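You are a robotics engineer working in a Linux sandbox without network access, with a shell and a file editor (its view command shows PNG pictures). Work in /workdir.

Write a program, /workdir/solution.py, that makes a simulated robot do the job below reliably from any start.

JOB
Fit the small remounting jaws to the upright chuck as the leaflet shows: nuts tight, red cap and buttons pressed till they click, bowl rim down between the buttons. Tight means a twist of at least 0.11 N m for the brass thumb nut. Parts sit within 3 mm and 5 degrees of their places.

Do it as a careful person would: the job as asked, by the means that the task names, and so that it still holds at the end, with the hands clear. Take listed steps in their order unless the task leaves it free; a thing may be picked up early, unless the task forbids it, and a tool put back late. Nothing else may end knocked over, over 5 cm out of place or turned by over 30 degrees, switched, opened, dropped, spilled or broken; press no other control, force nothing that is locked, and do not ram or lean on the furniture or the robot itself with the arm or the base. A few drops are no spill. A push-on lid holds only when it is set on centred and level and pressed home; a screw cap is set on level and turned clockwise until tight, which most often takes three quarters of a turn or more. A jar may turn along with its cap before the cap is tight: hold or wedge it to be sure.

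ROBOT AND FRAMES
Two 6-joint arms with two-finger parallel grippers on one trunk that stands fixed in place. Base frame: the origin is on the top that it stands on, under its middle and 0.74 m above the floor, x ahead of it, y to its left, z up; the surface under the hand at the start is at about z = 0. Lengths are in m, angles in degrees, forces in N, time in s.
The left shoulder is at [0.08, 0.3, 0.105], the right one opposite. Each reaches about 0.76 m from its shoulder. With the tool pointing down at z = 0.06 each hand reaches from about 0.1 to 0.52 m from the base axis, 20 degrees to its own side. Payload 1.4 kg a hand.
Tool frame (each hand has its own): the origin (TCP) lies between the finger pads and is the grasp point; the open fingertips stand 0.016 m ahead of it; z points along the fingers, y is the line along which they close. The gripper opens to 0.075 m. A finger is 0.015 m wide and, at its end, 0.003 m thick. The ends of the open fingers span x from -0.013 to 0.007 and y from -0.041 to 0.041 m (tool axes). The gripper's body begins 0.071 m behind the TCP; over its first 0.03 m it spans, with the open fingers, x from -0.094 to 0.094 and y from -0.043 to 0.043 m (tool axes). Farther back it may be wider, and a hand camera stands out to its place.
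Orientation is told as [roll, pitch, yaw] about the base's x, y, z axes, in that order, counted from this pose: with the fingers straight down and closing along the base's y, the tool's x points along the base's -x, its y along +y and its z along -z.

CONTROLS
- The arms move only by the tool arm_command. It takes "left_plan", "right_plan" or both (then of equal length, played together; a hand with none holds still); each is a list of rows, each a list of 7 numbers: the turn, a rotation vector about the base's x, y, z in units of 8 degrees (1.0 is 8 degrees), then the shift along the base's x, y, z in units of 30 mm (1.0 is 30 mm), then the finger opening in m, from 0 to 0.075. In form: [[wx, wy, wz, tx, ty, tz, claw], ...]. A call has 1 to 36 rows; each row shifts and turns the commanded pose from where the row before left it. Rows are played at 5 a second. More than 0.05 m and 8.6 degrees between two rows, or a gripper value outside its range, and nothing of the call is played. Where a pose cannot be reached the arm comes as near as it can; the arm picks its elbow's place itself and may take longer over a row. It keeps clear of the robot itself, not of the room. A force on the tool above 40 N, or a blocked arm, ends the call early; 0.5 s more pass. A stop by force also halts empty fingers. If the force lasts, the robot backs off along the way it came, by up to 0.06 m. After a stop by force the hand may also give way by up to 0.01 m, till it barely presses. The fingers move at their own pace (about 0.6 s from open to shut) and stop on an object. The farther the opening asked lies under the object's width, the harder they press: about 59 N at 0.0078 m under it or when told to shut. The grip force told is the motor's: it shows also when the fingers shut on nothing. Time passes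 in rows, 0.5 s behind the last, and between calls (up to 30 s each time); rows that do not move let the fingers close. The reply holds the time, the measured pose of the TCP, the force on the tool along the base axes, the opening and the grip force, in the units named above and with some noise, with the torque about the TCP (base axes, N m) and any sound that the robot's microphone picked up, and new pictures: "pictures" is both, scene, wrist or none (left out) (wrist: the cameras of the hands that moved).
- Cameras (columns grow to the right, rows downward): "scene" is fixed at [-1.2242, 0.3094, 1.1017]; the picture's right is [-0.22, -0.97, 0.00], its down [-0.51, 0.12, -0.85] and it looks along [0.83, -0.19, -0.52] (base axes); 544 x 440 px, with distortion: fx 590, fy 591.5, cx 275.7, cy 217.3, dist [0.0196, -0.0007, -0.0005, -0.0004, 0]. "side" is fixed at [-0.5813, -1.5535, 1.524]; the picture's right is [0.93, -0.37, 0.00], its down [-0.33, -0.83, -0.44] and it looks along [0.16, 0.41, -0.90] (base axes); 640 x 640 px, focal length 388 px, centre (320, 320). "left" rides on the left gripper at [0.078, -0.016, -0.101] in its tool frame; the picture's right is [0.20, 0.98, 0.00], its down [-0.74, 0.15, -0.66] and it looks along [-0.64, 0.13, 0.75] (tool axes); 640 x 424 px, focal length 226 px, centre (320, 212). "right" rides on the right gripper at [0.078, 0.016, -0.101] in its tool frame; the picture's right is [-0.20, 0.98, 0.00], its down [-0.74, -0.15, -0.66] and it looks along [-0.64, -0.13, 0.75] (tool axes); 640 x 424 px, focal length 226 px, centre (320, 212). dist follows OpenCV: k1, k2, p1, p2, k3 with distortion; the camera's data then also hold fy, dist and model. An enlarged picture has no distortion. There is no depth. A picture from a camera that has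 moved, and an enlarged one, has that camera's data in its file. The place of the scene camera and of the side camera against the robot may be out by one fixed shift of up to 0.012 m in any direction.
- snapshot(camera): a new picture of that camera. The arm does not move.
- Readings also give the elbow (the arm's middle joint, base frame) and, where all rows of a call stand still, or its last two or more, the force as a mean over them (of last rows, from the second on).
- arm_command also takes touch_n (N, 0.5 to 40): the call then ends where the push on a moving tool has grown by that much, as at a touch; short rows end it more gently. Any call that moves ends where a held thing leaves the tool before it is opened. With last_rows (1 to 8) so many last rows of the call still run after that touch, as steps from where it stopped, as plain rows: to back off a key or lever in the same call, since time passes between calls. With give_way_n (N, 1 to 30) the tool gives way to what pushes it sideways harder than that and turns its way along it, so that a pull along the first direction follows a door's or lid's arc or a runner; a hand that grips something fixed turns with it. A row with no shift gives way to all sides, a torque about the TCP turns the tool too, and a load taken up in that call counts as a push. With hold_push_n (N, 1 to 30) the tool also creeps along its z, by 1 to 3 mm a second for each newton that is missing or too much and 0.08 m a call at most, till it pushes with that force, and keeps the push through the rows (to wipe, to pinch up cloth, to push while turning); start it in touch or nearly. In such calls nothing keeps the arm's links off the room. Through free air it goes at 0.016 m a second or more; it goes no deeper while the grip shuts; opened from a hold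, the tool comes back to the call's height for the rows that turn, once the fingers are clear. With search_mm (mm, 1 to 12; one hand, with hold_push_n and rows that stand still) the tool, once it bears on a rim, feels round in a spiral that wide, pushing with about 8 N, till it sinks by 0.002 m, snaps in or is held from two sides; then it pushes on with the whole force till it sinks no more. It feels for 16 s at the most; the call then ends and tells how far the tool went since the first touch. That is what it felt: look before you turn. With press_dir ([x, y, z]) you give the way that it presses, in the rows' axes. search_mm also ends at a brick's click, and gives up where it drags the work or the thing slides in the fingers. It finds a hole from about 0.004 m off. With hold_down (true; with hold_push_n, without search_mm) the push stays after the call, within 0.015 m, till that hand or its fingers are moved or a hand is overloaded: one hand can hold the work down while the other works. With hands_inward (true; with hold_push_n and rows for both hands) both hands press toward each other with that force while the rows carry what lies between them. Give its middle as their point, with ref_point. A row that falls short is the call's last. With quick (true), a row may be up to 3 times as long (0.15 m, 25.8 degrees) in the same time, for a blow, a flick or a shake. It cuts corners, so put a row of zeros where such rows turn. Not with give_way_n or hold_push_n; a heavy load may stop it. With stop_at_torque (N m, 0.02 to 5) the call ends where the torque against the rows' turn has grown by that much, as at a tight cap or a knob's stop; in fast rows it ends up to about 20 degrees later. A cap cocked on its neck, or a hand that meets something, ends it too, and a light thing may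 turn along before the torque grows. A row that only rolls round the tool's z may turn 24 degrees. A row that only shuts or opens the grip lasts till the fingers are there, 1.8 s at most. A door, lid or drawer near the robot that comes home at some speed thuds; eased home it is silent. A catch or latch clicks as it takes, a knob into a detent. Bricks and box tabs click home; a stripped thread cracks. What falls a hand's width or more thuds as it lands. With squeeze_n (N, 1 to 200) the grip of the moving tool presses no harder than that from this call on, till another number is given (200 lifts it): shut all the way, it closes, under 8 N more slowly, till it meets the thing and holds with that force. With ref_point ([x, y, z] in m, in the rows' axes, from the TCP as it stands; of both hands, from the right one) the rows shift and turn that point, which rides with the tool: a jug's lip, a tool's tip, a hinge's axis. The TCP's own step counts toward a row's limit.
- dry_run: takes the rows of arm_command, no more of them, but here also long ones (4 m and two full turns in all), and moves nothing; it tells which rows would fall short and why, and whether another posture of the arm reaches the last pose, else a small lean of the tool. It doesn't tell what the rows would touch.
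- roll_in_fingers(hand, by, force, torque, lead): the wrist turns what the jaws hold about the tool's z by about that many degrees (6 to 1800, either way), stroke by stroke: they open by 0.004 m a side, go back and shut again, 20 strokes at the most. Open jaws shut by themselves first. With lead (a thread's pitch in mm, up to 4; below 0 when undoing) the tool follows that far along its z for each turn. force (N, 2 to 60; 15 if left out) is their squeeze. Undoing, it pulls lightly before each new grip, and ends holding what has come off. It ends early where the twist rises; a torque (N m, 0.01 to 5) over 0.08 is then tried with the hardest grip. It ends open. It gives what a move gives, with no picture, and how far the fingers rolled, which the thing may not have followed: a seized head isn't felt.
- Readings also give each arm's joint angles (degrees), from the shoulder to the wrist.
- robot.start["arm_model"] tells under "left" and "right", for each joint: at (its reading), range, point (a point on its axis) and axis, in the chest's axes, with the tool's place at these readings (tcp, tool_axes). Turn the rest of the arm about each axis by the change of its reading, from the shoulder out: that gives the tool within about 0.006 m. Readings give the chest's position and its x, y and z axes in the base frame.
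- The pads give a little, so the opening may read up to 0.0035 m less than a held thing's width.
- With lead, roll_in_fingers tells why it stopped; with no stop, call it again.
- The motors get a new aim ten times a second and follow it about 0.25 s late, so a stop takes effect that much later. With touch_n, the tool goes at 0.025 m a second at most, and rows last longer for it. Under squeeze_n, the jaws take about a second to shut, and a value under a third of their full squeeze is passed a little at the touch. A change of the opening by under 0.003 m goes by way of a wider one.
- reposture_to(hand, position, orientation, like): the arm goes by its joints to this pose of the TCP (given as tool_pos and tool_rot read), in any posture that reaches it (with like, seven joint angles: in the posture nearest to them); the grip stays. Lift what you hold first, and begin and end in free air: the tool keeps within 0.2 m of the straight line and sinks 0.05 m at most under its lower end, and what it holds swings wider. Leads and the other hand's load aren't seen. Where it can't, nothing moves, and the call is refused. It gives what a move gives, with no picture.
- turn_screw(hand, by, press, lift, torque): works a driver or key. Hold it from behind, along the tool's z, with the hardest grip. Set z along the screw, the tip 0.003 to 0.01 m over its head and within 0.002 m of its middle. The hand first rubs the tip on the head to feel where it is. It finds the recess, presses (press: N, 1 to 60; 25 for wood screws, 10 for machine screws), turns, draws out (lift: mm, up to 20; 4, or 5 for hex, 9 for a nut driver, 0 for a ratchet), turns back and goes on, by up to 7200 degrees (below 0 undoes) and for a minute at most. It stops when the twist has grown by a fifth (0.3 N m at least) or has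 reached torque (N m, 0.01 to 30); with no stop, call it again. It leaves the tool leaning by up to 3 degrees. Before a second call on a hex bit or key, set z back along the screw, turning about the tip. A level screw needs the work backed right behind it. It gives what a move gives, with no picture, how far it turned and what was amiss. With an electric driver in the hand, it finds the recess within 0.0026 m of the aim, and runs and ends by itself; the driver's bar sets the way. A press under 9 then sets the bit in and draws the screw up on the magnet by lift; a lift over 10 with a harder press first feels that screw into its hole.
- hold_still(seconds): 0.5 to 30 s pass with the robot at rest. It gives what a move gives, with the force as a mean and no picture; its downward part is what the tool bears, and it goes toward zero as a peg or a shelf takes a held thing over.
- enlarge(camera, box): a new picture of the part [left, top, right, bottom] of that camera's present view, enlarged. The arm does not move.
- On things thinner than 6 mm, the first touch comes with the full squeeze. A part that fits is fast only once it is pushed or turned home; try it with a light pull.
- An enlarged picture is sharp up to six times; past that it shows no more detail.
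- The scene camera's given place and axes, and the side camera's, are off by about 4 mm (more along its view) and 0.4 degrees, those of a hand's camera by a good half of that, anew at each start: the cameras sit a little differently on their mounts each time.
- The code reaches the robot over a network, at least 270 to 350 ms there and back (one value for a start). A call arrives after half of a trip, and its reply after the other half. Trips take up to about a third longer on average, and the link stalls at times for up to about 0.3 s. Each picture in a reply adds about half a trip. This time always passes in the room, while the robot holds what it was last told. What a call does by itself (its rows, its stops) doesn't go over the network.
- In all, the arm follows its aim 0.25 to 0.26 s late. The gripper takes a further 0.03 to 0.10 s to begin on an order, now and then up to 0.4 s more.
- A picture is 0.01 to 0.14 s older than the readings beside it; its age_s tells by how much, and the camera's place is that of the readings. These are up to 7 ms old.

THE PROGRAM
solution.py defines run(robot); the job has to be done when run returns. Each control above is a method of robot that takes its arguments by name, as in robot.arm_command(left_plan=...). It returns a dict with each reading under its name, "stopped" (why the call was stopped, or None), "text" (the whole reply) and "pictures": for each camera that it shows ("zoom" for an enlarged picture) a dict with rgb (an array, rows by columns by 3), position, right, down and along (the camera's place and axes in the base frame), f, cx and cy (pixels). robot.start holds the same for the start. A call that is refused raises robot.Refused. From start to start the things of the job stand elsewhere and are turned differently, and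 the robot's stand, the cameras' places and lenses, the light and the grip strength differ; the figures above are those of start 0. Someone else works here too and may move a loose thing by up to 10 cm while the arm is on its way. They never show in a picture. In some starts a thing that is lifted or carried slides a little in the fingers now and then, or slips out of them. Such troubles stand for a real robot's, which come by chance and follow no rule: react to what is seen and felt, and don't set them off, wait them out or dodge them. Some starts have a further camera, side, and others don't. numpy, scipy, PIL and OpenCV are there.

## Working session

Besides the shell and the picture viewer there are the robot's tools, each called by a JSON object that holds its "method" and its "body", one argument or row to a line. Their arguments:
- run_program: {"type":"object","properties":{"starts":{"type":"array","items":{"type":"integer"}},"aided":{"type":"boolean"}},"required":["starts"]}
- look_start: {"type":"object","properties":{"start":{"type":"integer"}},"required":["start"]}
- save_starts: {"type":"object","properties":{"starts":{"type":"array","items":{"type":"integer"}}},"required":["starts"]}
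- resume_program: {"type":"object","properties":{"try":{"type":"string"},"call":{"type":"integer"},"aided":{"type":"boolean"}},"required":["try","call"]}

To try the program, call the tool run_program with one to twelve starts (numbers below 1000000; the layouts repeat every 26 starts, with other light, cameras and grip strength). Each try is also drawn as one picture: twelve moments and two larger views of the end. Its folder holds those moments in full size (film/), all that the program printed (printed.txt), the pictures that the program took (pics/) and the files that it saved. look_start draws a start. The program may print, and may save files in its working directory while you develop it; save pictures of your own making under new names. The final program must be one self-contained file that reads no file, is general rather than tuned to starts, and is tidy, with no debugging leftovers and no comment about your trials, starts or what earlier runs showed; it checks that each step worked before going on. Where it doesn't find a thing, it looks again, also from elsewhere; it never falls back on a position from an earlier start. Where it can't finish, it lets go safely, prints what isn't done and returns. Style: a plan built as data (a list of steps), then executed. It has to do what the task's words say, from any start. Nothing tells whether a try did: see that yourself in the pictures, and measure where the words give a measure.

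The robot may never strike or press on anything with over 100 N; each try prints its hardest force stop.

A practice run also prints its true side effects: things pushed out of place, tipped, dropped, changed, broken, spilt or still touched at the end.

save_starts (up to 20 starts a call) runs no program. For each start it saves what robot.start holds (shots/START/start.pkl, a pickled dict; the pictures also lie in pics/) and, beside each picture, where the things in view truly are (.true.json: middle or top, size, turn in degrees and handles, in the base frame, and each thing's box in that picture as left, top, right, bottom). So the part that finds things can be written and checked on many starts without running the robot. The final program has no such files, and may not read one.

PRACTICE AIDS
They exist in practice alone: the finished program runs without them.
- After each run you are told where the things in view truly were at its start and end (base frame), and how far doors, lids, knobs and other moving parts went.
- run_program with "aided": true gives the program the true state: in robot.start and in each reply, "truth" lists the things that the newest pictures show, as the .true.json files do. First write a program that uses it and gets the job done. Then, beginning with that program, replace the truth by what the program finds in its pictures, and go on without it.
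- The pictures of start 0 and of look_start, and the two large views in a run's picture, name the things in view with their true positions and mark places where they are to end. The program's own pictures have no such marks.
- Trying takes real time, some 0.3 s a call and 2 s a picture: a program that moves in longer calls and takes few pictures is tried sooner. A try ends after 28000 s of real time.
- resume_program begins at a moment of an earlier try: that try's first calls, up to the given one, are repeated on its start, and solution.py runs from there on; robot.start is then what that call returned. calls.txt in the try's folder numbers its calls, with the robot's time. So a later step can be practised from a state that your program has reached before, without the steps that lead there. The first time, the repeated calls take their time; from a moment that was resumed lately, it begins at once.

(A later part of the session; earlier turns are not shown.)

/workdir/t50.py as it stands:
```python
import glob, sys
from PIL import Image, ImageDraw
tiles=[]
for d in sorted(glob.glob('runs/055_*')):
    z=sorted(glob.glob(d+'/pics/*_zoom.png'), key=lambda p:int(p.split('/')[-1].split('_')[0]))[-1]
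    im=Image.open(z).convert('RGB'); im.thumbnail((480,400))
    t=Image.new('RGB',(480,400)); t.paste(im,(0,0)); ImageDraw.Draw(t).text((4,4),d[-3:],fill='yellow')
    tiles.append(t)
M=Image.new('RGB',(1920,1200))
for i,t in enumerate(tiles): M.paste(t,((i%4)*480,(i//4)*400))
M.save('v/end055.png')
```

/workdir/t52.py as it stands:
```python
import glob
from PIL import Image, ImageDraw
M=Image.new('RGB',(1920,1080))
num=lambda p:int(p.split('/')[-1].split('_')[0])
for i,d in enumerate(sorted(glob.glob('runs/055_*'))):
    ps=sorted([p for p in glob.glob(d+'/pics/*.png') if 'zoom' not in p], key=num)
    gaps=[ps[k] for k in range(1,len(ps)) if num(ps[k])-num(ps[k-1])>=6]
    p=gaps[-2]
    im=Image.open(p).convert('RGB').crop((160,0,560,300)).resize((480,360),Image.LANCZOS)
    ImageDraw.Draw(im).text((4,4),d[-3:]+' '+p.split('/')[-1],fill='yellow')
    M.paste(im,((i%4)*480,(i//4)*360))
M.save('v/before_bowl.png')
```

```bash
cd /workdir; sed -i 's/055_/056_/; s/end055/end056/' t50.py && python3 t50.py && sed -i 's/055_/056_/; s/before_bowl/before_bowl56/' t52.py && python3 t52.py; awk '{print}' runs/056_start229/calls.txt | sed -n 60,330p | awk '{printf "%s:%s:%s ", $1,$2,substr($4,1,3)} END {print ""}'
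```

```text
60:148.7:enl 61:150.6:arm 62:152.6:arm 63:153.8:arm 64:155.1:arm 65:157.1:arm 66:157.7:enl 67:158.5:dry 68:164.6:arm 69:165.1:enl 70:167.3:arm 71:168.6:arm 72:169.8:arm 73:171.0:arm 74:173.0:arm 75:173.5:enl 76:175.5:arm 77:175.9:dry 78:181.7:arm 79:182.2:enl 80:184.1:arm 81:184.7:enl 82:186.1:arm 83:186.6:enl 84:188.1:arm 85:188.6:enl 86:190.5:arm 87:192.6:arm 88:193.6:arm 89:195.1:arm 90:197.1:arm 91:197.6:enl 92:198.3:dry 93:206.4:arm 94:208.4:arm 95:208.9:enl 96:211.2:arm 97:212.4:arm 98:213.7:arm 99:215.1:arm 100:215.6:enl 101:217.7:arm 102:218.0:dry 103:224.9:arm 104:225.4:enl 105:227.3:arm 106:227.8:enl 107:229.3:arm 108:229.8:enl 109:231.3:arm 110:231.8:enl 111:233.3:arm 112:233.8:enl 113:235.7:arm 114:237.7:arm 115:238.8:arm 116:240.2:arm 117:242.2:arm 118:242.7:enl 119:243.4:dry 120:249.4:arm 121:249.9:enl 122:251.3:arm 123:252.3:arm 124:253.3:arm 125:253.7:dry 126:254.8:arm 127:255.8:arm 128:256.2:dry 129:257.2:arm 130:258.3:arm 131:260.0:arm 132:261.5:arm 133:262.5:arm 134:269.1:arm 135:269.5:dry 136:277.5:arm 137:278.6:arm 138:279.1:enl 139:281.6:arm 140:284.2:arm 141:286.4:arm 142:291.1:arm 143:292.3:enl 144:293.1:enl 145:299.5:arm 146:299.9:dry 147:300.9:arm 148:302.0:arm 149:302.4:dry 150:303.4:arm 151:304.6:arm 152:306.6:arm 153:307.0:dry 154:308.2:arm 155:309.2:arm 156:309.6:dry 157:310.7:arm 158:311.8:arm 159:312.9:dry 160:313.9:arm 161:315.0:arm 162:317.8:arm 163:318.1:dry 164:319.7:arm 165:320.7:arm 166:321.8:dry 167:329.8:arm 168:333.5:arm 169:334.0:enl 170:336.4:arm 171:339.1:arm 172:341.3:arm 173:343.8:arm 174:345.0:arm 175:346.1:arm 176:347.5:arm 177:348.8:arm 178:349.8:arm 179:351.3:arm 180:352.8:arm 181:353.9:arm 182:355.3:arm 183:356.4:arm 184:357.4:arm 185:358.9:arm 186:359.9:arm 187:361.0:arm 188:363.1:arm 189:364.5:arm 190:365.7:arm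 191:366.8:arm 192:368.3:arm 193:369.5:arm 194:370.5:arm 195:372.0:arm 196:373.2:arm 197:374.3:arm 198:375.8:arm 199:377.0:arm 200:378.0:arm 201:379.5:arm 202:380.5:arm 203:381.6:arm 204:383.1:arm 205:384.3:arm 206:385.3:arm 207:386.8:arm 208:388.1:arm 209:389.1:arm 210:390.6:arm 211:391.8:arm 212:392.9:arm 213:394.4:arm 214:395.8:arm 215:396.8:arm 216:398.3:arm 217:399.4:arm 218:400.4:arm 219:401.9:arm 220:403.2:arm 221:404.2:arm 222:405.7:arm 223:406.7:arm 224:407.8:arm 225:409.3:arm 226:410.5:arm 227:411.5:arm 228:413.0:arm 229:414.2:arm 230:415.3:arm 231:416.8:arm 232:417.8:arm 233:418.8:arm 234:420.4:arm 235:421.5:arm 236:422.6:arm 237:424.0:arm 238:425.1:arm 239:426.1:arm 240:427.6:arm 241:428.6:arm 242:429.7:arm 243:431.2:arm 244:432.2:arm 245:433.2:arm 246:434.7:arm 247:435.8:arm 248:436.8:arm 249:438.3:arm 250:439.5:arm 251:440.5:arm 252:442.8:arm 253:444.3:arm 254:445.5:arm 255:446.5:arm 256:451.8:arm 257:452.7:enl 258:453.6:dry 259:460.8:arm 260:461.3:enl 261:463.6:arm 262:464.8:arm 263:466.1:arm 264:468.0:arm 265:468.5:enl 266:470.6:arm 267:471.0:dry 268:477.0:arm 269:477.6:enl 270:478.8:arm 271:479.9:arm 272:480.2:sna 273:480.7:enl 274:481.6:dry 275:487.4:arm 276:491.1:arm 277:492.1:arm 278:493.7:arm 279:495.8:arm 280:496.7:enl 281:497.6:dry 282:503.2:arm 283:503.8:enl 284:506.0:arm 285:507.2:arm 286:508.5:arm 287:510.4:arm 288:511.0:enl 289:513.0:arm 290:513.4:dry 291:519.0:arm 292:519.6:enl 293:521.5:arm 294:522.0:enl 295:523.5:arm 296:524.1:enl 297:525.6:arm 298:526.1:enl 299:528.1:arm 300:530.1:arm 301:531.1:arm 302:532.6:arm 303:534.6:arm 304:535.2:enl 305:536.2:dry 306:542.9:arm 307:543.4:enl 308:545.8:arm 309:547.0:arm 310:548.4:arm 311:549.0:enl 312:551.0:arm 313:551.4:dry 314:556.4:arm 315:556.9:enl 316:558.9:arm 317:559.4:enl 318:560.9:arm 319:561.4:enl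 320:562.9:arm 321:563.4:enl 322:565.3:arm 323:566.8:arm 324:570.2:arm 325:572.0:arm 326:573.1:arm 327:574.5:arm 328:576.6:arm 329:577.1:enl 330:578.0:dry 
```

View /workdir/v/before_bowl56.png

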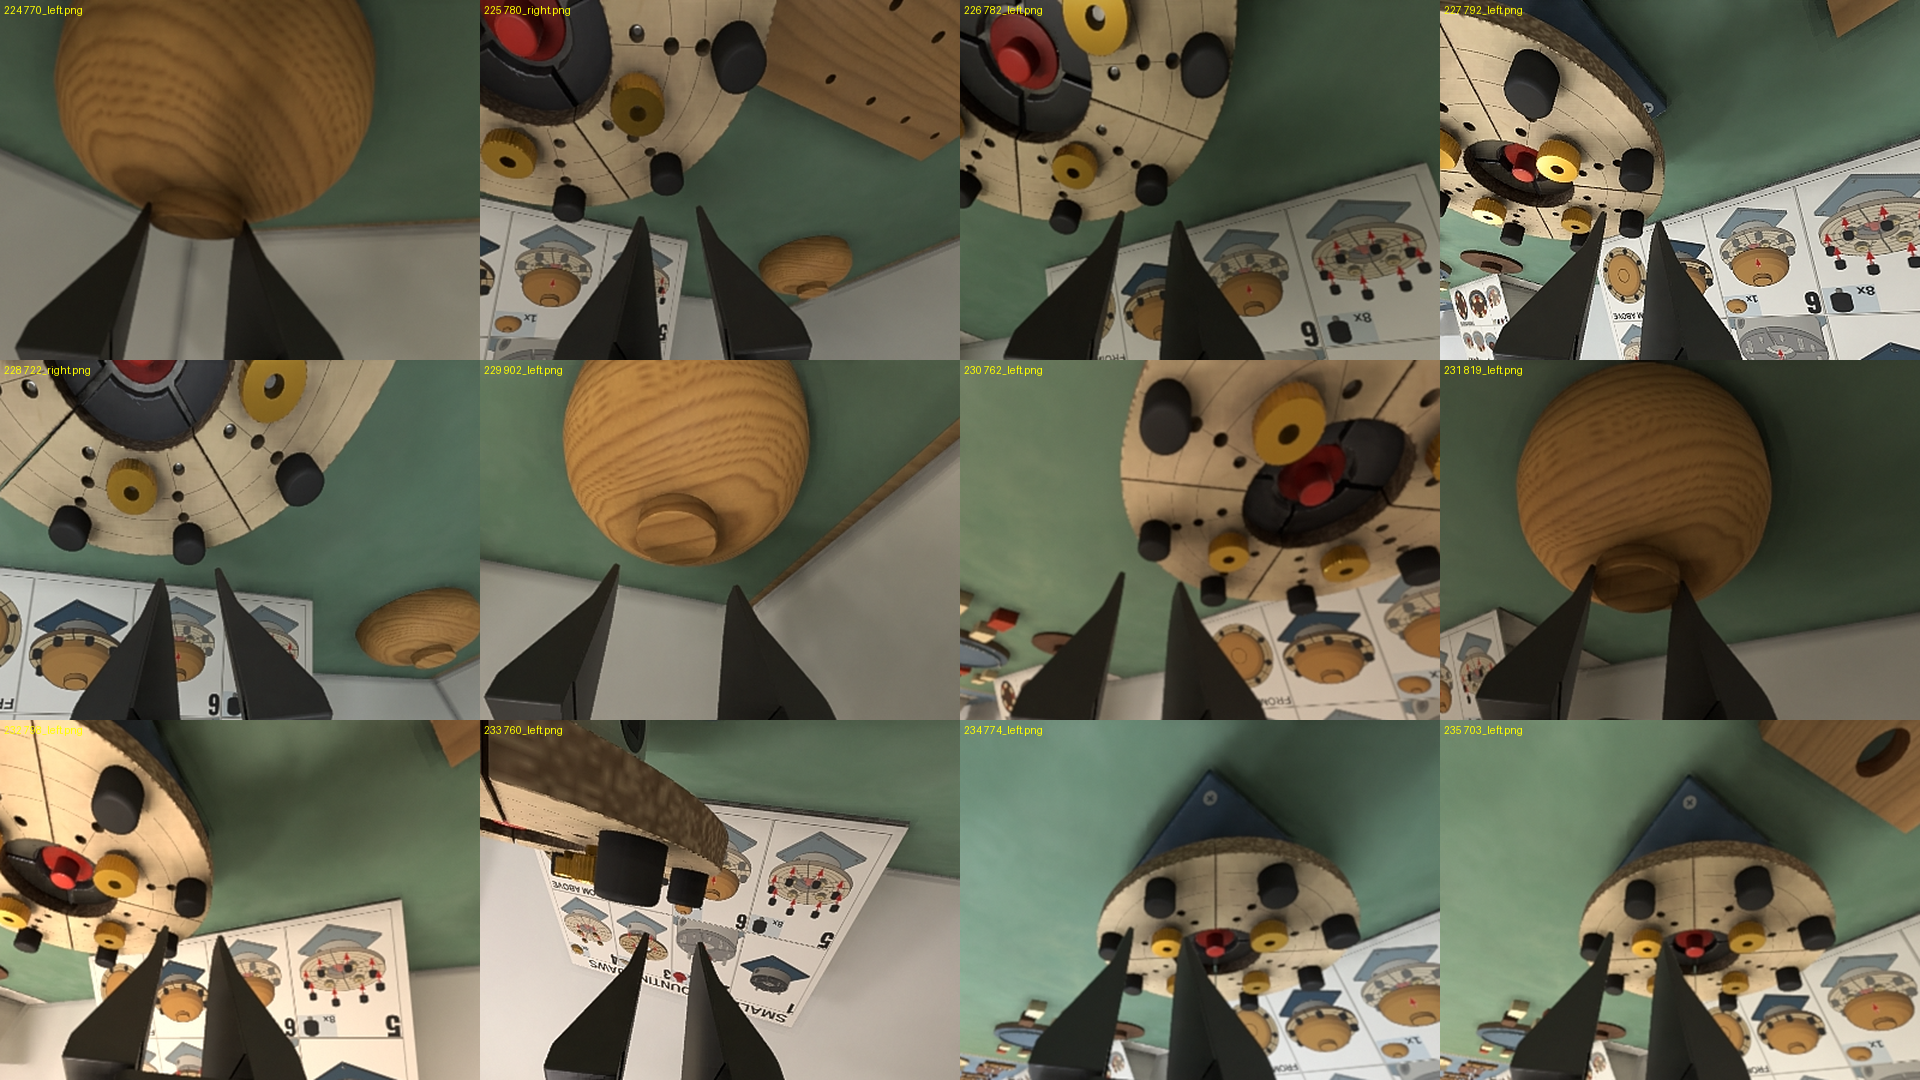

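View /workdir/runs/056_start229/film.png

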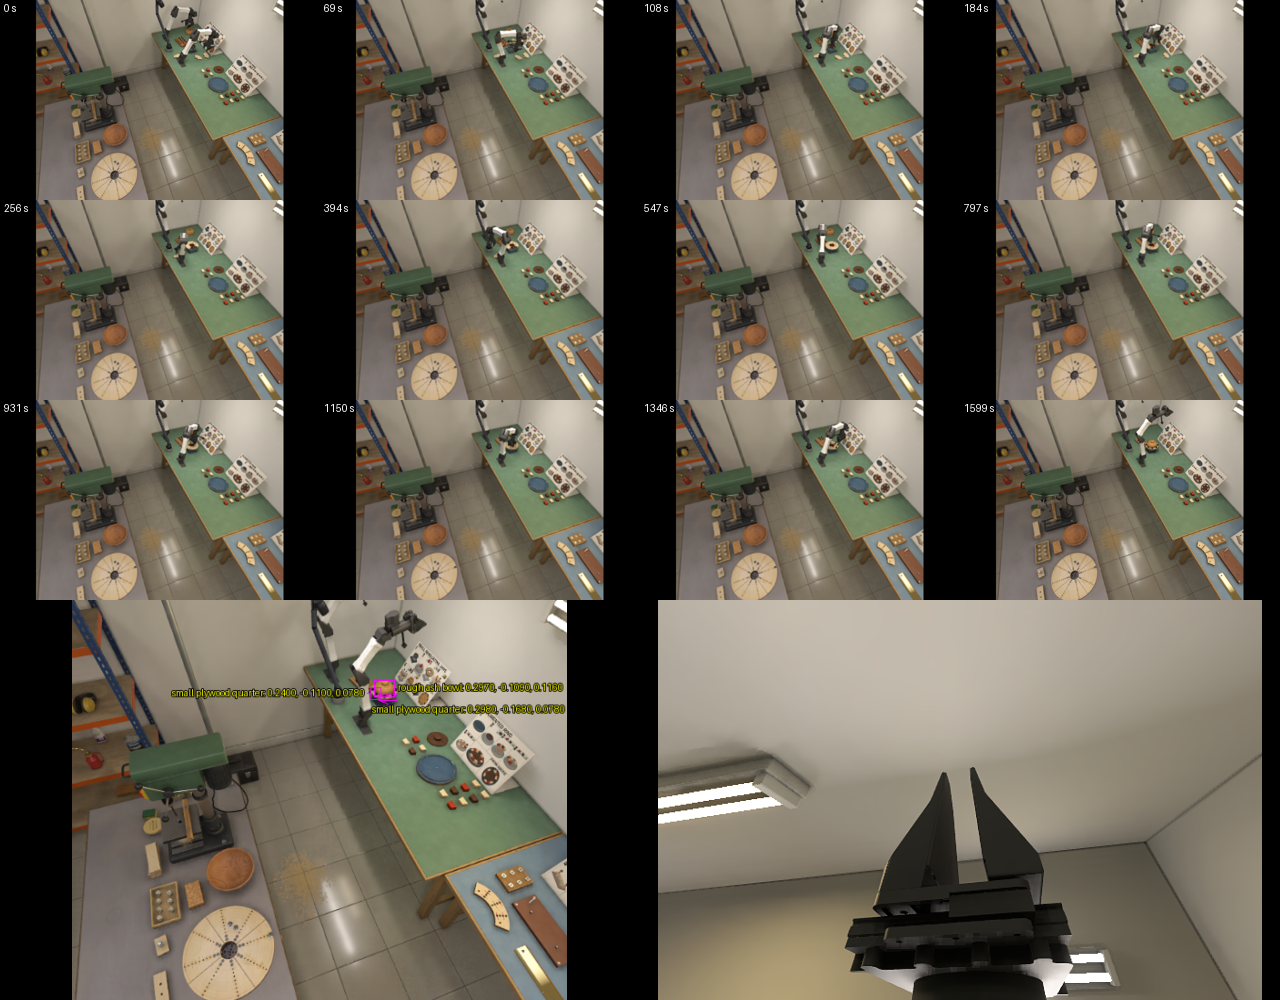

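```bash
cd /workdir && cp solution.py old/solution_055.py && cp -r src src_old_056 && wc -l src/[a-h]_*.py && cat build.sh && cat src/b_*.py
```

```text
  181 src/a_core.py
  244 src/b_shapes.py
  252 src/c_vision.py
  287 src/d_hand.py
  230 src/e_world.py
  265 src/f_routes.py
  427 src/g_skills.py
   40 src/h_plan.py
 1926 total
#!/bin/bash
# usage: build.sh extra files...
cd /workdir; cat src/[a-h]_*.py "$@" > solution.py; python3 -m py_compile solution.py
# ---------------------------------------------------------------- shapes

# How the colour changes across an edge, going toward its inner side.
ANY = np.zeros(3)
LIGHT = unit([1.0, 0.5, 0.0])
DARK = -LIGHT
WARM = unit([1.0, -1.0, 0.0])
YELLOW = unit([0.35, 0.15, -1.0])

Edges = namedtuple("Edges", "points tangents inward colours")


def join(edges):
    return Edges(*(np.vstack(part) for part in zip(*edges)))


def ring(radius, z, angles, centre=(0, 0)):
    return np.c_[centre[0] + radius * np.cos(angles), centre[1] + radius * np.sin(angles), z + 0 * angles]


def arc_edge(radius, z, colour, count, centre=(0, 0), middle=0.0, span=np.pi):
    angles = middle + span * ((np.arange(count) + 0.5) * 2 / count - 1)
    out = ring(1, 0, angles)
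    return Edges(ring(radius, z, angles, centre), np.cross([0, 0, 1], out), -out, np.tile(colour, (count, 1)))


def line_edge(a, b, inward, colour, count):
    a, b = np.asarray(a, float), np.asarray(b, float)
    points = a + (b - a) * ((np.arange(count) + 0.5) / count)[:, None]
    return Edges(points, *(np.tile(v, (count, 1)) for v in (unit(b - a), unit(inward), colour)))


def lathe(profile, centre=(0, 0), sides=48):
    """Points on a turned body with this profile of (radius, height) in mm."""
    angles = np.arange(sides) * 2 * np.pi / sides
    return np.vstack([ring(r * MM, z * MM, angles, centre) for r, z in profile])


def box(x, y, z):
    return np.array(list(itertools.product(x, y, z))) * MM


class Solid:
    """A convex piece. With a colour, its outline is used for fitting."""

    def __init__(self, points, colour=None, count=40, coarse=None):
        self.points, self.colour, self.count = points, colour, count
        self.centre = (points.min(0) + points.max(0)) / 2
        self.radius = norm(points - self.centre, axis=1).max()
        hull = ConvexHull(points if coarse is None else points[::coarse])
        self.planes = np.unique(hull.equations.round(6), axis=0)

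    def outline(self, eye):
        """The edge that the piece shows against what lies behind it."""
        ahead = unit(self.centre - eye)
        across = unit(np.cross(ahead, np.eye(3)[np.argmin(abs(ahead))]))
        rays = self.points - eye
        flat = rays @ np.c_[across, np.cross(ahead, across)] / (rays @ ahead)[:, None]
        order = cv2.convexHull(flat.astype(np.float32), returnPoints=False).ravel()
        order = np.r_[order, order[0]]
        run = np.r_[0, np.cumsum(norm(np.diff(flat[order], axis=0), axis=1))]
        at = (np.arange(self.count) + 0.5) * run[-1] / self.count
        i = np.searchsorted(run, at) - 1
        a, b = self.points[order[i]], self.points[order[i + 1]]
        points = a + (b - a) * ((at - run[i]) / (run[i + 1] - run[i]))[:, None]
        return Edges(points, unit(b - a), unit(self.centre - points), np.tile(self.colour, (self.count, 1)))

    def hides(self, eye, points, margin):
        """Which points lie behind the piece, grown by the margin."""
        rays = points - eye
        length = norm(rays, axis=1)
        miss = norm(np.cross(rays, self.centre - eye), axis=1) / length
        near = np.flatnonzero(miss < self.radius + abs(margin))
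        hidden = np.zeros(len(points), bool)
        if len(near):
            outside = self.planes[:, :3] @ eye + self.planes[:, 3] - margin
            slope = rays[near] @ self.planes[:, :3].T
            cut = -outside / np.where(abs(slope) < 1e-12, 1e-12, slope)
            enter = np.where(slope < 0, cut, 0).max(1)
            leave = np.where(slope >= 0, cut, 1).min(1)
            hidden[near] = (enter < leave) & ((1 - enter) * length[near] > 3 * max(margin, 0))
        return hidden


class Shape:
    """Solids, further edges on them (marks), and a tint: the logs of R/G, B/G and G, less the table's."""

    def __init__(self, name, solids, marks=(), tint=(0, 0, 0)):
        self.name, self.solids, self.tint = name, solids, np.array(tint)
        self.marks = [join(marks)] if marks else []
        self.points = np.vstack([s.points for s in solids])
        self.middle = (self.points.min(0) + self.points.max(0)) / 2

    def edges(self, eye):
        edges = join(self.marks + [s.outline(eye) for s in self.solids if s.colour is not None])
        shown = ~self.hides(eye, edges.points, -0.4 * MM)
        return Edges(*(a[shown] for a in edges))

    def hides(self, eye, points, margin):
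        return np.any([s.hides(eye, points, margin) for s in self.solids], axis=0)


class Thing:
    def __init__(self, shape, pose):
        self.shape, self.pose = shape, pose

    def within(self, frame):
        return Thing(self.shape, frame @ self.pose)

    @property
    def centre(self):
        return carry(self.pose, self.shape.middle)

    def edges(self, eye):
        e, R = self.shape.edges(carry(inv(self.pose), eye)), self.pose[:3, :3]
        return Edges(carry(self.pose, e.points), e.tangents @ R.T, e.inward @ R.T, e.colours)

    def hides(self, eye, points, margin):
        back = inv(self.pose)
        return self.shape.hides(carry(back, eye), carry(back, points), margin)

    def pieces(self):
        return [carry(self.pose, s.points) for s in self.shape.solids]


# A part's origin is on its axis, in the face that it sits on. A quarter's is on the
# chuck's axis, with x along its middle line. The chuck's is in the top of its jaws.
CHUCK_TOP, BORE_DEPTH, STUD_HEIGHT = 72.5 * MM, 8 * MM, 19.2 * MM
STUD_RADIUS, PIN_RADIUS, PIN_ANGLE = 46 * MM, 43.5 * MM, 27 * DEG
INNER, OUTER, PLY = 34 * MM, 92 * MM, 12 * MM
BUTTON_RADIUS, BUTTON_ANGLE = 80 * MM, 22.5 * DEG
BOARD_TOP = 18 * MM
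BLACK_TINT = (0.21, 0.19, -0.85)


def polar(radius, angle):
    return radius * np.cos(angle), radius * np.sin(angle)


def wedge(radii, heights, middle, span):
    return np.vstack([ring(r, z, middle + np.linspace(-span, span, 4)) for r in radii for z in heights])


def quarter_shape():
    holes = [(polar(STUD_RADIUS, 0), 3.2 * MM)]
    for side in (1, -1):
        holes.append((polar(PIN_RADIUS, side * PIN_ANGLE), 2.67 * MM))
        holes += [(polar(r * MM, side * BUTTON_ANGLE), 2.88 * MM) for r in (56, 68, 80)]
    marks = [arc_edge(r, PLY, DARK, 10, centre) for centre, r in holes]
    marks += [arc_edge(OUTER, PLY, LIGHT, 40, span=43 * DEG), arc_edge(INNER, PLY, DARK, 16, span=41 * DEG)]
    for side in (1, -1):
        along, inward = unit([1, side, 0]), unit([1, -side, 0])
        start = inward * 0.64 * MM + [0, 0, PLY]
        marks.append(line_edge(start + along * 36 * MM, start + along * 90 * MM, inward, LIGHT, 18))
    solids = [Solid(wedge((INNER, OUTER), (0, PLY), a * DEG, 15 * DEG)) for a in (-29.5, 0, 29.5)]
    return Shape("quarter", solids, marks, (0.31, -0.02, 0.4))


def chuck_shape():
    marks = [arc_edge(11.05 * MM, -BORE_DEPTH, ANY, 24)]
    solids = [Solid(lathe([(52, -64), (52, -9)], sides=16))]
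    for angle in np.arange(4) * 90 * DEG:
        marks += [arc_edge(52.5 * MM, 0, ANY, 22, middle=angle, span=42 * DEG),
                  arc_edge(18 * MM, 0, ANY, 8, middle=angle, span=36 * DEG)]
        along, across = ring(1, 0, np.array([45, 135]) * DEG + angle)
        for side in (1, -1):
            start = across * side * 1.5 * MM
            marks.append(line_edge(start + along * 21 * MM, start + along * 50 * MM, across, ANY, 7))
            solids += [Solid(wedge((19 * MM, 52 * MM), (-BORE_DEPTH, 0), angle + side * 22 * DEG, 22 * DEG)),
                       Solid(lathe([(2.5, 0), (2.5, 7), (1.5, 8)], polar(PIN_RADIUS, angle + side * PIN_ANGLE), 8))]
        stud = lathe([(2.9, 0.4), (2.9, 17.7), (1.9, STUD_HEIGHT / MM)], polar(STUD_RADIUS, angle), 16)
        solids.append(Solid(stud, LIGHT, 16))
    return Shape("chuck", solids, marks, BLACK_TINT)


def button_shape():
    head = [(9, 0), (9, 13.5), (8.67, 14.75), (7.75, 15.67), (6.5, 16)]
    return Shape("button", [Solid(lathe(head), DARK, 44, 4), Solid(lathe([(2.8, -10), (2.8, 0)], sides=16), ANY, 20)],
                 tint=BLACK_TINT)


def nut_shape():
    marks = [arc_edge(3.3 * MM, 14 * MM, DARK, 20), arc_edge(10.3 * MM, 14 * MM, ANY, 30),
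             arc_edge(3.3 * MM, 0, DARK, 20), arc_edge(6.65 * MM, 0, ANY, 30)]
    return Shape("nut", [Solid(lathe([(10.3, 4.2), (10.8, 5), (10.8, 13), (10.3, 14)]), YELLOW, 44, 4),
                         Solid(lathe([(6.65, 0), (6.65, 4.2)], sides=16))], marks, (0.47, -0.84, 0.15))


def cap_shape():
    return Shape("cap", [Solid(lathe([(14.9, 0), (14.9, 2.6)]), WARM, 48, 4),
                         Solid(lathe([(7, 3), (6.6, 16), (5.6, 17)]), ANY, 30, 4),
                         Solid(lathe([(10.5, -8), (10.5, 0)], sides=16))], tint=(1.3, 0.05, -0.7))


def bowl_shape():
    profile = [(70, 0), (70, 12), (69.1, 20), (66, 30), (59.7, 38), (52, 45), (43.4, 50), (32, 54)]
    return Shape("bowl", [Solid(lathe(profile), WARM, 110, 4), Solid(lathe([(22, 54), (22, 63)], sides=16))],
                 [arc_edge(22.1 * MM, 63 * MM, ANY, 50)], (0.52, -0.37, 0.08))


QUARTER, CHUCK, BUTTON = quarter_shape(), chuck_shape(), button_shape()
NUT, CAP, BOWL = nut_shape(), cap_shape(), bowl_shape()
BOARD = Shape("board", [Solid(box((-105, 105), (-63, 63), (0, BOARD_TOP / MM)), WARM, 150)], tint=(0.48, -0.22, -0.1))
CHUCK_BASE = Shape("base", [Solid(lathe([(82, 0), (82, 10)], sides=16))])

# One finger's corners in mm, in tool axes, with y counted from its pad.
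FINGER = np.array([[8.08, -0.75, 13.26], [-6.45, -0.13, 15.23], [-39.03, 1.36, -22.45],
                   [6.31, 3.69, 11.55], [6.26, 7.53, -10.46], [7.03, 17.98, -37.45]])
FINGER_TIP = [[7.5, -0.5, 14], [-7.2, -0.5, 15.4], [6, 3.6, 14], [-7.2, 3, 15.4]]
FINGER_WAIST = [[7, 0, -10], [-29, 0, -10], [6, 7.5, -10], [-29, 5, -10]]
FINGER_ROOT = [[7, 1, -62], [-74, 1, -62], [7, 28, -62], [-74, 28, -62]]


def finger_shape(side):
    mirror = np.array([1, side, 1]) * MM
    corners = FINGER * mirror
    spans = ((0, 1, [0, 0, -1], 5), (1, 2, [1, 0, 0], 16), (3, 4, [0, -side, 0], 12), (4, 5, [0, -side, 0], 12))
    marks = [line_edge(0.85 * corners[a] + 0.15 * corners[b], 0.15 * corners[a] + 0.85 * corners[b], inward, DARK, n)
             for a, b, inward, n in spans]
    end = corners[0] + [0, side * 1.6 * MM, 0]
    marks.append(line_edge(end - [0, 0.4 * MM, 0], end + [0, 0.4 * MM, 0], [0, 0, -1], DARK, 3))
    solids = [Solid(np.array(part) * mirror) for part in (FINGER_TIP + FINGER_WAIST, FINGER_WAIST + FINGER_ROOT)]
    return Shape("finger", solids, marks)


FINGERS = {side: finger_shape(side) for side in (1, -1)}
PALM = Shape("palm", [Solid(box((-94, 7), (-48, 48), (-130, -60)))])


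def gripper(opening):
    return [Thing(FINGERS[side], shift(y=side * opening / 2)) for side in (1, -1)] + [Thing(PALM, np.eye(4))]


def hand_points(opening):
    """Points all over the fingers, the palm, the camera and the wrist, with some room round them."""
    finger = np.vstack([np.linspace(FINGER_TIP, FINGER_WAIST, 4).reshape(-1, 3),
                        np.linspace(FINGER_WAIST, FINGER_ROOT, 5).reshape(-1, 3)])
    finger = np.linspace(finger[::2], finger[1::2], 4).reshape(-1, 3) * MM + [0, opening / 2, 0]
    across = np.linspace(-42, 42, 7)
    return np.vstack([finger, finger * [1, -1, 1], box(np.linspace(-102, 18, 7), (-54, 0, 54), [-60]),
                      box([101], across, [-81]), box([117], across, [-102]),
                      box((-100, 12), (-50, 50), (-130, -240))])
```

```bash
cd /workdir && ls src x; cat src/a_*.py; cat x/dev.py
```

```text
src:
a_core.py
b_shapes.py
c_vision.py
d_hand.py
e_world.py
f_routes.py
g_skills.py
h_plan.py

x:
dev.py
e1.py
e10.py
e11.py
e12.py
e13.py
e2.py
e3.py
e4.py
e5.py
e6.py
e7.py
e8.py
e9.py
survey.py
"""Fit the small remounting jaws to the upright chuck, as the leaflet shows.

Everything is found with the two wrist cameras: the known shapes of the parts are
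fitted to the edges in the pictures. The same fits tell where the hand truly is,
which the soft arms' own readings do not.
"""
import contextlib
import itertools
import re
from collections import namedtuple

import cv2
import numpy as np
from scipy import ndimage
from scipy.linalg import block_diag
from scipy.optimize import linear_sum_assignment
from scipy.spatial import ConvexHull
from scipy.spatial.transform import Rotation

MM = 1e-3
DEG = np.pi / 180
HANDS = ("left", "right")


# ---------------------------------------------------------------- poses

def shift(x=0.0, y=0.0, z=0.0):
    T = np.eye(4)
    T[:3, 3] = x, y, z
    return T


def turn(axis, angle):
    c, s = np.cos(angle), np.sin(angle)
    j, k = (axis + 1) % 3, (axis + 2) % 3
    T = np.eye(4) + np.zeros(np.shape(angle) + (1, 1))
    T[..., j, j] = T[..., k, k] = c
    T[..., k, j], T[..., j, k] = s, -s
    return T


def level(x, y, z, yaw=0.0):
    return shift(x, y, z) @ turn(2, yaw)


def twist(v):
    """The pose made of a rotation vector v[:3] and a shift v[3:]."""
    T = shift(*v[3:])
    T[:3, :3] = cv2.Rodrigues(np.array(v[:3], float))[0]
    return T


def inv(T):
    U = np.eye(4)
    U[:3, :3] = T[:3, :3].T
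    U[:3, 3] = -T[:3, :3].T @ T[:3, 3]
    return U


def carry(T, points):
    """The points as moved by one pose, or by each of many."""
    points = np.asarray(points)
    return points @ np.swapaxes(T[..., :3, :3], -1, -2) + (T[..., None, :3, 3] if T.ndim > 2 else T[:3, 3])


def gap(A, B):
    """The turn and the shift, in base axes, that take pose A to pose B."""
    spin = Rotation.from_matrix(B[:3, :3] @ A[:3, :3].T).as_rotvec()
    return np.r_[spin, B[:3, 3] - A[:3, 3]]


def moved(T, v):
    """Pose T turned by v[:3] about its own origin and shifted by v[3:], in base axes."""
    U = T.copy()
    U[:3, :3] = twist(v)[:3, :3] @ T[:3, :3]
    U[:3, 3] += v[3:]
    return U


def raised(T, height):
    return shift(z=height) @ T


def heading(T):
    return np.arctan2(T[1, 0], T[0, 0])


def lean(T):
    return np.arccos(np.clip(T[2, 2], -1, 1))


def apart(a, b):
    return np.linalg.norm((a - b)[..., :2], axis=-1)


def sizes(turns, shifts):
    """Three turns in degrees and three shifts in mm as one vector."""
    return np.r_[np.ones(3) * turns * DEG, np.ones(3) * shifts * MM]


def lever(arm):
    """Maps a turn and a shift at one point to those at the point that lies this far from it."""
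    M = np.eye(6)
    M[3:, :3] = np.cross(np.eye(3), arm).T
    return M


def unit(v):
    v = np.asarray(v, float)
    return v / np.maximum(np.linalg.norm(v, axis=-1, keepdims=True), 1e-12)


norm = np.linalg.norm
DOWN = np.diag([-1.0, 1.0, -1.0, 1.0])


# ---------------------------------------------------------------- the arm's links

SHOULDER_OUT, UPPER_ARM, FOREARM, WRIST_DROP = 0.02, 0.264, (0.245, 0.06), 0.074
WRIST_TO_TOOL = shift(-0.044, 0, -0.1663) @ DOWN
JOINT_AXES = (2, 1, 1, 1, 0, 2)
LINKS = (np.eye(4), shift(SHOULDER_OUT), shift(z=UPPER_ARM), shift(FOREARM[0], 0, FOREARM[1]),
         shift(z=-WRIST_DROP), np.eye(4))
JOINT_LOW = np.array([-140, -80, -61, -170, -80, -114]) * DEG
JOINT_HIGH = np.array([140, 110, 78, -5, 80, 114]) * DEG
PARKED = np.array([0, -10, -45, -50, 0, 0]) * DEG


def joint_frames(foot, q):
    T, frames = shift(*foot), []
    for link, axis, angle in zip(LINKS, JOINT_AXES, np.moveaxis(q, -1, 0)):
        T = T @ link @ turn(axis, angle)
        frames.append(T)
    return frames


def tool_pose(foot, q):
    return joint_frames(foot, q)[-1] @ WRIST_TO_TOOL


def jacobian(foot, q):
    """Turn and shift of the tool (base axes) for each joint's turn."""
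    frames = joint_frames(foot, q)
    tcp = (frames[-1] @ WRIST_TO_TOOL)[:3, 3]
    axes = np.array([T[:3, axis] for T, axis in zip(frames, JOINT_AXES)])
    return np.c_[axes, np.cross(axes, tcp - np.array([T[:3, 3] for T in frames]))].T


def joint_angles(foot, T):
    """The elbow-up joint angles for one tool pose or many. Too far a pose gives a straight elbow."""
    W = T @ inv(WRIST_TO_TOOL)
    x, y, z = np.moveaxis(W[..., :3, 3] - foot, -1, 0)
    swing = np.arctan2(y, x)
    c, s = np.cos(swing)[..., None], np.sin(swing)[..., None]
    ahead, aside = c * W[..., 0, :3] + s * W[..., 1, :3], c * W[..., 1, :3] - s * W[..., 0, :3]
    pitch = np.arctan2(ahead[..., 2], W[..., 2, 2])
    r = np.hypot(x, y) - SHOULDER_OUT + WRIST_DROP * np.sin(pitch)
    z = z + WRIST_DROP * np.cos(pitch)
    a, b = UPPER_ARM, np.hypot(*FOREARM)
    bend = np.arccos(np.clip((r * r + z * z - a * a - b * b) / (2 * a * b), -1, 1))
    shoulder = np.arctan2(r, z) - np.arctan2(b * np.sin(bend), a + b * np.cos(bend))
    elbow = bend - np.arctan2(*FOREARM)
    return np.stack([swing, shoulder, elbow, pitch - shoulder - elbow, -np.arcsin(np.clip(aside[..., 2], -1, 1)),
                     np.arctan2(aside[..., 0], aside[..., 1])], axis=-1)


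def joint_room(q):
    """How far the joint that is nearest to its end still is from it."""
    return np.minimum(q - JOINT_LOW, JOINT_HIGH - q).min(-1)


def nominal_camera(hand):
    side = 1 if hand == "right" else -1
    along = unit([-0.6433, -0.1327 * side, 0.754])
    right = np.array([-0.202 * side, 0.9794, 0])
    right = unit(right - along * (right @ along))
    T = shift(0.0786, 0.016 * side, -0.1)
    T[:3, :3] = np.c_[right, np.cross(along, right), along]
    return T




# ======== development wrapper (never part of the final program)
import re as _re, pickle as _pk, time as _tm, sys as _sys, os as _os, functools as _ft
from PIL import Image as _Im
np.set_printoptions(precision=2,suppress=True,linewidth=200)
U=np.r_[[DEG]*3,[MM]*3]
class D: t=0;calls=0;robot=None;fit=None;n=0;t0=_tm.time();fitter=None;f=open('log.txt','w');reply=None;verbose=True;pics=0
def L(*a):
    print('%6.1f #%d'%(D.t,D.calls),*a,file=D.f,flush=True)
class Rob:
    def __init__(s,r): s.r=r;s.start=r.start;s.Refused=r.Refused
    def __getattr__(s,n):
        f=getattr(s.r,n)
        def g(**k):
            D.calls+=1;r=f(**k);D.t=r.get('t',D.t);D.pics+=len(r.get('pictures',{}))
            if 't' in r: D.reply=r
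            ex=[l for l in r['text'].split('\n') if l.strip() and not _re.match(r'(t|chest \w+|(left|right)_(tool_pos|tool_rot|force|moment|opening|finger_force|joint angles|elbow|mean force)):|.* joints allow|head pan|stops so far',l)]
            if ex and n not in('enlarge','snapshot') and not (n=='dry_run' and 'would fall' not in r['text']): L('   <<',ex)
            return r
        return g
_SH={id(v):k for k,v in list(globals().items()) if isinstance(v,Shape)}
def dump(name,obj):
    def enc(o,seen):
        if id(o) in seen: return ('ref',id(o))
        if isinstance(o,Shape): return ('shape',_SH[id(o)])
        if isinstance(o,Rob): return ('robot',)
        if isinstance(o,type): return ('raw',Exception)
        if isinstance(o,list): return ('list',[enc(v,seen) for v in o])
        if isinstance(o,tuple): return ('tuple',[enc(v,seen) for v in o])
        if isinstance(o,dict): return ('dict',[(enc(k,seen),enc(v,seen)) for k,v in o.items()])
        if type(o).__name__ in globals() and hasattr(o,'__dict__'):
            seen[id(o)]=o;d=dict(o.__dict__)
            if isinstance(o,Picture): d['rgb']=d['rgb'].astype(np.float16)
            return ('obj',type(o).__name__,id(o),[(k,enc(v,seen)) for k,v in d.items()])
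        return ('raw',o)
    _pk.dump(enc(obj,{}),open(name,'wb'))
def load(name,robot=None):
    import __main__
    if not hasattr(__main__,'Refused'): __main__.Refused=Exception
    seen={}
    def dec(e):
        k=e[0]
        if k=='ref': return seen[e[1]]
        if k=='shape': return globals()[e[1]]
        if k=='robot': return robot
        if k=='list': return [dec(v) for v in e[1]]
        if k=='tuple': return tuple(dec(v) for v in e[1])
        if k=='dict': return {dec(a):dec(b) for a,b in e[1]}
        if k=='obj':
            o=seen[e[2]]=object.__new__(globals()[e[1]])
            for a,v in e[3]: o.__dict__[a]=dec(v)
            if e[1]=='Picture': o.rgb=o.rgb.astype(np.float32)
            return o
        return e[1]
    return dec(_pk.load(open(name,'rb')))
def shot(h,tag):
    w=D.fitter.world
    if not h.pictures: return
    ims=[]
    for p in (h.pictures[0],h.pictures[-1]):
        im=np.clip(p.rgb,0,255).astype(np.uint8).copy()
        th=[t for t in w.everything() if norm(t.centre-h.tool[:3,3])<.25]+h.body()[3:]
        if th:
            e,_=visible_edges(h.camera,th,h.body()[:3])
            for u in p.project(h.camera,e.points):
                if p.inside(u): im[int(round(u[1])):int(round(u[1]))+1+(p.f>300),int(round(u[0])):int(round(u[0]))+1+(p.f>300)]=(255,0,255)
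        ims.append(cv2.resize(im,(640,424)) if im.shape[:2]!=(424,640) else im)
    _Im.fromarray(np.hstack(ims)).save('m%04d_%s.jpg'%(D.calls,tag),quality=90)
_fit0=fit
def fit(*a,**k):
    D.fit=f=_fit0(*a,**k);return f
def F(): return 'q%.2f n%d'%(D.fit.quality,D.fit.count),D.fit.change/U
def hook(cls,name):
    def deco(f):
        old=getattr(cls,name)
        setattr(cls,name,lambda *a,**k:f(old,*a,**k))
    return deco
@hook(World,'look')
def _(old,w,h,t,*a,**k):
    r=old(w,h,t,*a,**k)
    if len(a)<3 and (t.shape not in SMALL or k.get('least')!=.65): L('  look',h.name[0],t.shape.name,r,*F())
    elif len(a)==3 and r: L('  found',t.shape.name,(t.centre/MM).round(),'lean %.0f'%(lean(t.pose)/DEG),*F())
    return r
@hook(World,'measure')
def _(old,w,h,p,*a,**k):
    r=old(w,h,p,*a,**k);L('  measure',p.shape.name,r,*F())
    return r
@hook(Hand,'check_hold')
def _(old,h):
    try: old(h)
    finally: L('  hold',h.firm,*F(),'op',h.opening)
@hook(Hand,'press')
def _(old,h,q,f,**k):
    r=old(h,q,f,**k);L('  press',f,'F',r.get(h.name+'_mean force'),'off',gap(D.place.pose,h.tool@h.held.pose)[[0,1,3,4,5]]/U[[0,1,3,4,5]] if h.held and D.place else gap(q,h.tool)/U);return r
@hook(Hand,'follow')
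def _(old,h,poses,f,**k):
    r=old(h,poses,f,**k)
    if f: L('  follow',len(poses),f,'off',gap(poses[-1],h.tool)[2:]/U[2:],'M',r[h.name+'_moment'][2],'op',h.opening,'sq',h.squeeze)
    return r
@hook(Fitter,'tighten')
def _(old,s,n):
    h,st=Planner(s.world).stroke(s.world.chuck.pose@level(*n.pose[:2,3],PLY));L('TIGHTEN',h.name,len(st)*7.5,'tilt %.0f'%(np.arctan2(-st[0,2,0],-st[0,2,2])/DEG));old(s,n)
@hook(Fitter,'confirm')
def _(old,s,h,p):
    r=old(s,h,p);L('  confirm',p.shape.name,r,(p.pose[:3,3]/MM).round(1),'lean %.1f'%(lean(p.pose)/DEG));shot(h,'put' if r else 'putfail')
    if not r: dump('confirm%04d.pkl'%D.calls,s)
    return r
@hook(Fitter,'take_aim')
def _(old,s,h,pl):
    D.place=pl
    try: old(s,h,pl)
    except Trouble: shot(h,'aimfail');dump('aim%04d.pkl'%D.calls,s);raise
    how=HANDLING[h.held.shape];P=h.tool@h.held.pose
    L('  aim tip',(carry(P,how.lead)-carry(pl.pose,how.lead))/MM,'lean %.1f'%(lean(P)/DEG))
@hook(Fitter,'line_up')
def _(old,s,h,*a):
    D.goal=h.tool
    try: r=old(s,h,*a)
    finally: D.goal=None
    shot(h,'lined')
    if 0: dump('lined%04d.pkl'%D.calls,s)
    return r
@hook(Fitter,'pick')
def _(old,s,h,t,g):
    T=t.pose@g;L('PICK',h.name,t.shape.name,(t.centre/MM).round(),'lean %.0f'%(lean(t.pose)/DEG),'tilt %.0f'%(np.arctan2(-T[2,0],-T[2,2])/DEG),'q',(h.angles_at(T)/DEG).round(),'real %.0f'%(_tm.time()-D.t0))
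    try: old(s,h,t,g)
    except Trouble: shot(h,'pickfail');dump('pick%04d.pkl'%D.calls,s);raise
    L('  held',gap(inv(g),h.held.pose)/U,'op',h.opening)
@hook(Fitter,'put')
def _(old,s,h,pl):
    L('PUT',h.name,(pl.pose[:3,3]/MM).round());D.place=pl;r=old(s,h,pl);L('  put ->',h.sounds);return r
@hook(Fitter,'recover')
def _(old,s):
    L('TROUBLE',_sys.exc_info()[1]);dump('trouble%04d.pkl'%D.calls,s);return old(s)
@hook(Fitter,'fit_parts')
def _(old,s,shape,seats):
    L('STEP',shape.name);dump('step_%s_%d.pkl'%(shape.name,D.calls),s);return old(s,shape,seats)
@hook(Fitter,'tighten_nuts')
def _(old,s):
    L('STEP tighten');dump('step_tighten_%d.pkl'%D.calls,s);return old(s)
PLAN=[Step(p.words,getattr(Fitter,p.action.__name__),p.arguments) for p in PLAN]
@hook(Fitter,'__init__')
def _(old,s,r):
    old(s,r);D.fitter=s
_run=run
def run(robot):
    try: _run(Rob(robot))
    except Exception:
        import traceback;L(traceback.format_exc());print('CRASH',_sys.exc_info()[1])
    finally: L('END real %.0f s, pictures %d'%(_tm.time()-D.t0,D.pics))
@hook(Fitter,'approach')
def _(old,s,h,pose):
    D.goal=pose
    try: return old(s,h,pose)
    finally: D.goal=None
D.goal=None
@hook(Hand,'steer')
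def _(old,h,path,**k):
    q0=h.q
    try: return old(h,path,**k)
    finally:
        if D.goal is not None: L('  steer miss',gap(D.goal,h.tool)/U,'want',(path[-1]-q0)/DEG,'dq',(h.q-path[-1])/DEG,'lead',(joint_angles(h.foot,h.aim)-h.q)/DEG,'F',D.reply.get(h.name+'_force'))
D.place=None
@hook(Fitter,'shove')
def _(old,s,t):
    L('SHOVE',t.shape.name,(t.centre/MM).round());dump('shove%04d.pkl'%D.calls,s);r=old(s,t);L('  shoved',r,s.world.last_seen.get(t.shape));return r
@hook(Fitter,'set_down')
def _(old,s,h):
    D.place=None;L('SET DOWN',h.name,h.held.shape.name,'firm',h.firm);dump('setdown%04d.pkl'%D.calls,s)
    try: return old(s,h)
    finally: shot(h,'setdown')
@hook(Planner,'stopover')
def _(old,s,h):
    T=old(s,h);P=T@h.held.pose;L('  stopover',(P[:3,3]/MM).round(),'lean %.0f'%(lean(P)/DEG),'tilt %.0f'%(np.arctan2(-T[2,0],-T[2,2])/DEG));return T
@hook(World,'how_it_lies')
def _(old,w,h,shape,spot,up):
    r=old(w,h,shape,spot,up);L('  lies?',shape.name,(r[0][:3,3]/MM).round(),'lean %.0f'%(lean(r[0])/DEG));return r
@hook(Fitter,'visit')
def _(old,s,h,pose):
    L('VISIT',h.name,(pose[:3,3]/MM).round(),(h.angles_at(pose)/DEG).round());old(s,h,pose)
    if s.world.last_seen: shot(h,'visit');dump('visit%04d_%s.pkl'%(D.calls,h.name),s)
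def resume(robot,fn):
    R=Rob(robot);f=D.fitter=load('/workdir/runs/'+fn,R);f.refusal=robot.Refused;D.t=robot.start['t']
    f.world.sounds=[]
    for h in f.world.hands: h.both=f.world.hands;h.sounds=f.world.sounds
    return f
@hook(Hand,'settle')
def _(old,h,aims,**k):
    q=joint_angles(h.foot,aims[-1])
    try: old(h,aims,**k)
    finally:
        if abs(q-h.q).max()>1.5*DEG: L('  SETTLE off',(h.q-q)/DEG,'F',h.force);shot(h,'settle')
@hook(Fitter,'press_home')
def _(old,s,p):
    L('PRESS HOME',p.shape.name,(p.pose[:3,3]/MM).round(1));dump('home%04d.pkl'%D.calls,s);D.place=None;old(s,p);L('  home ok')
```

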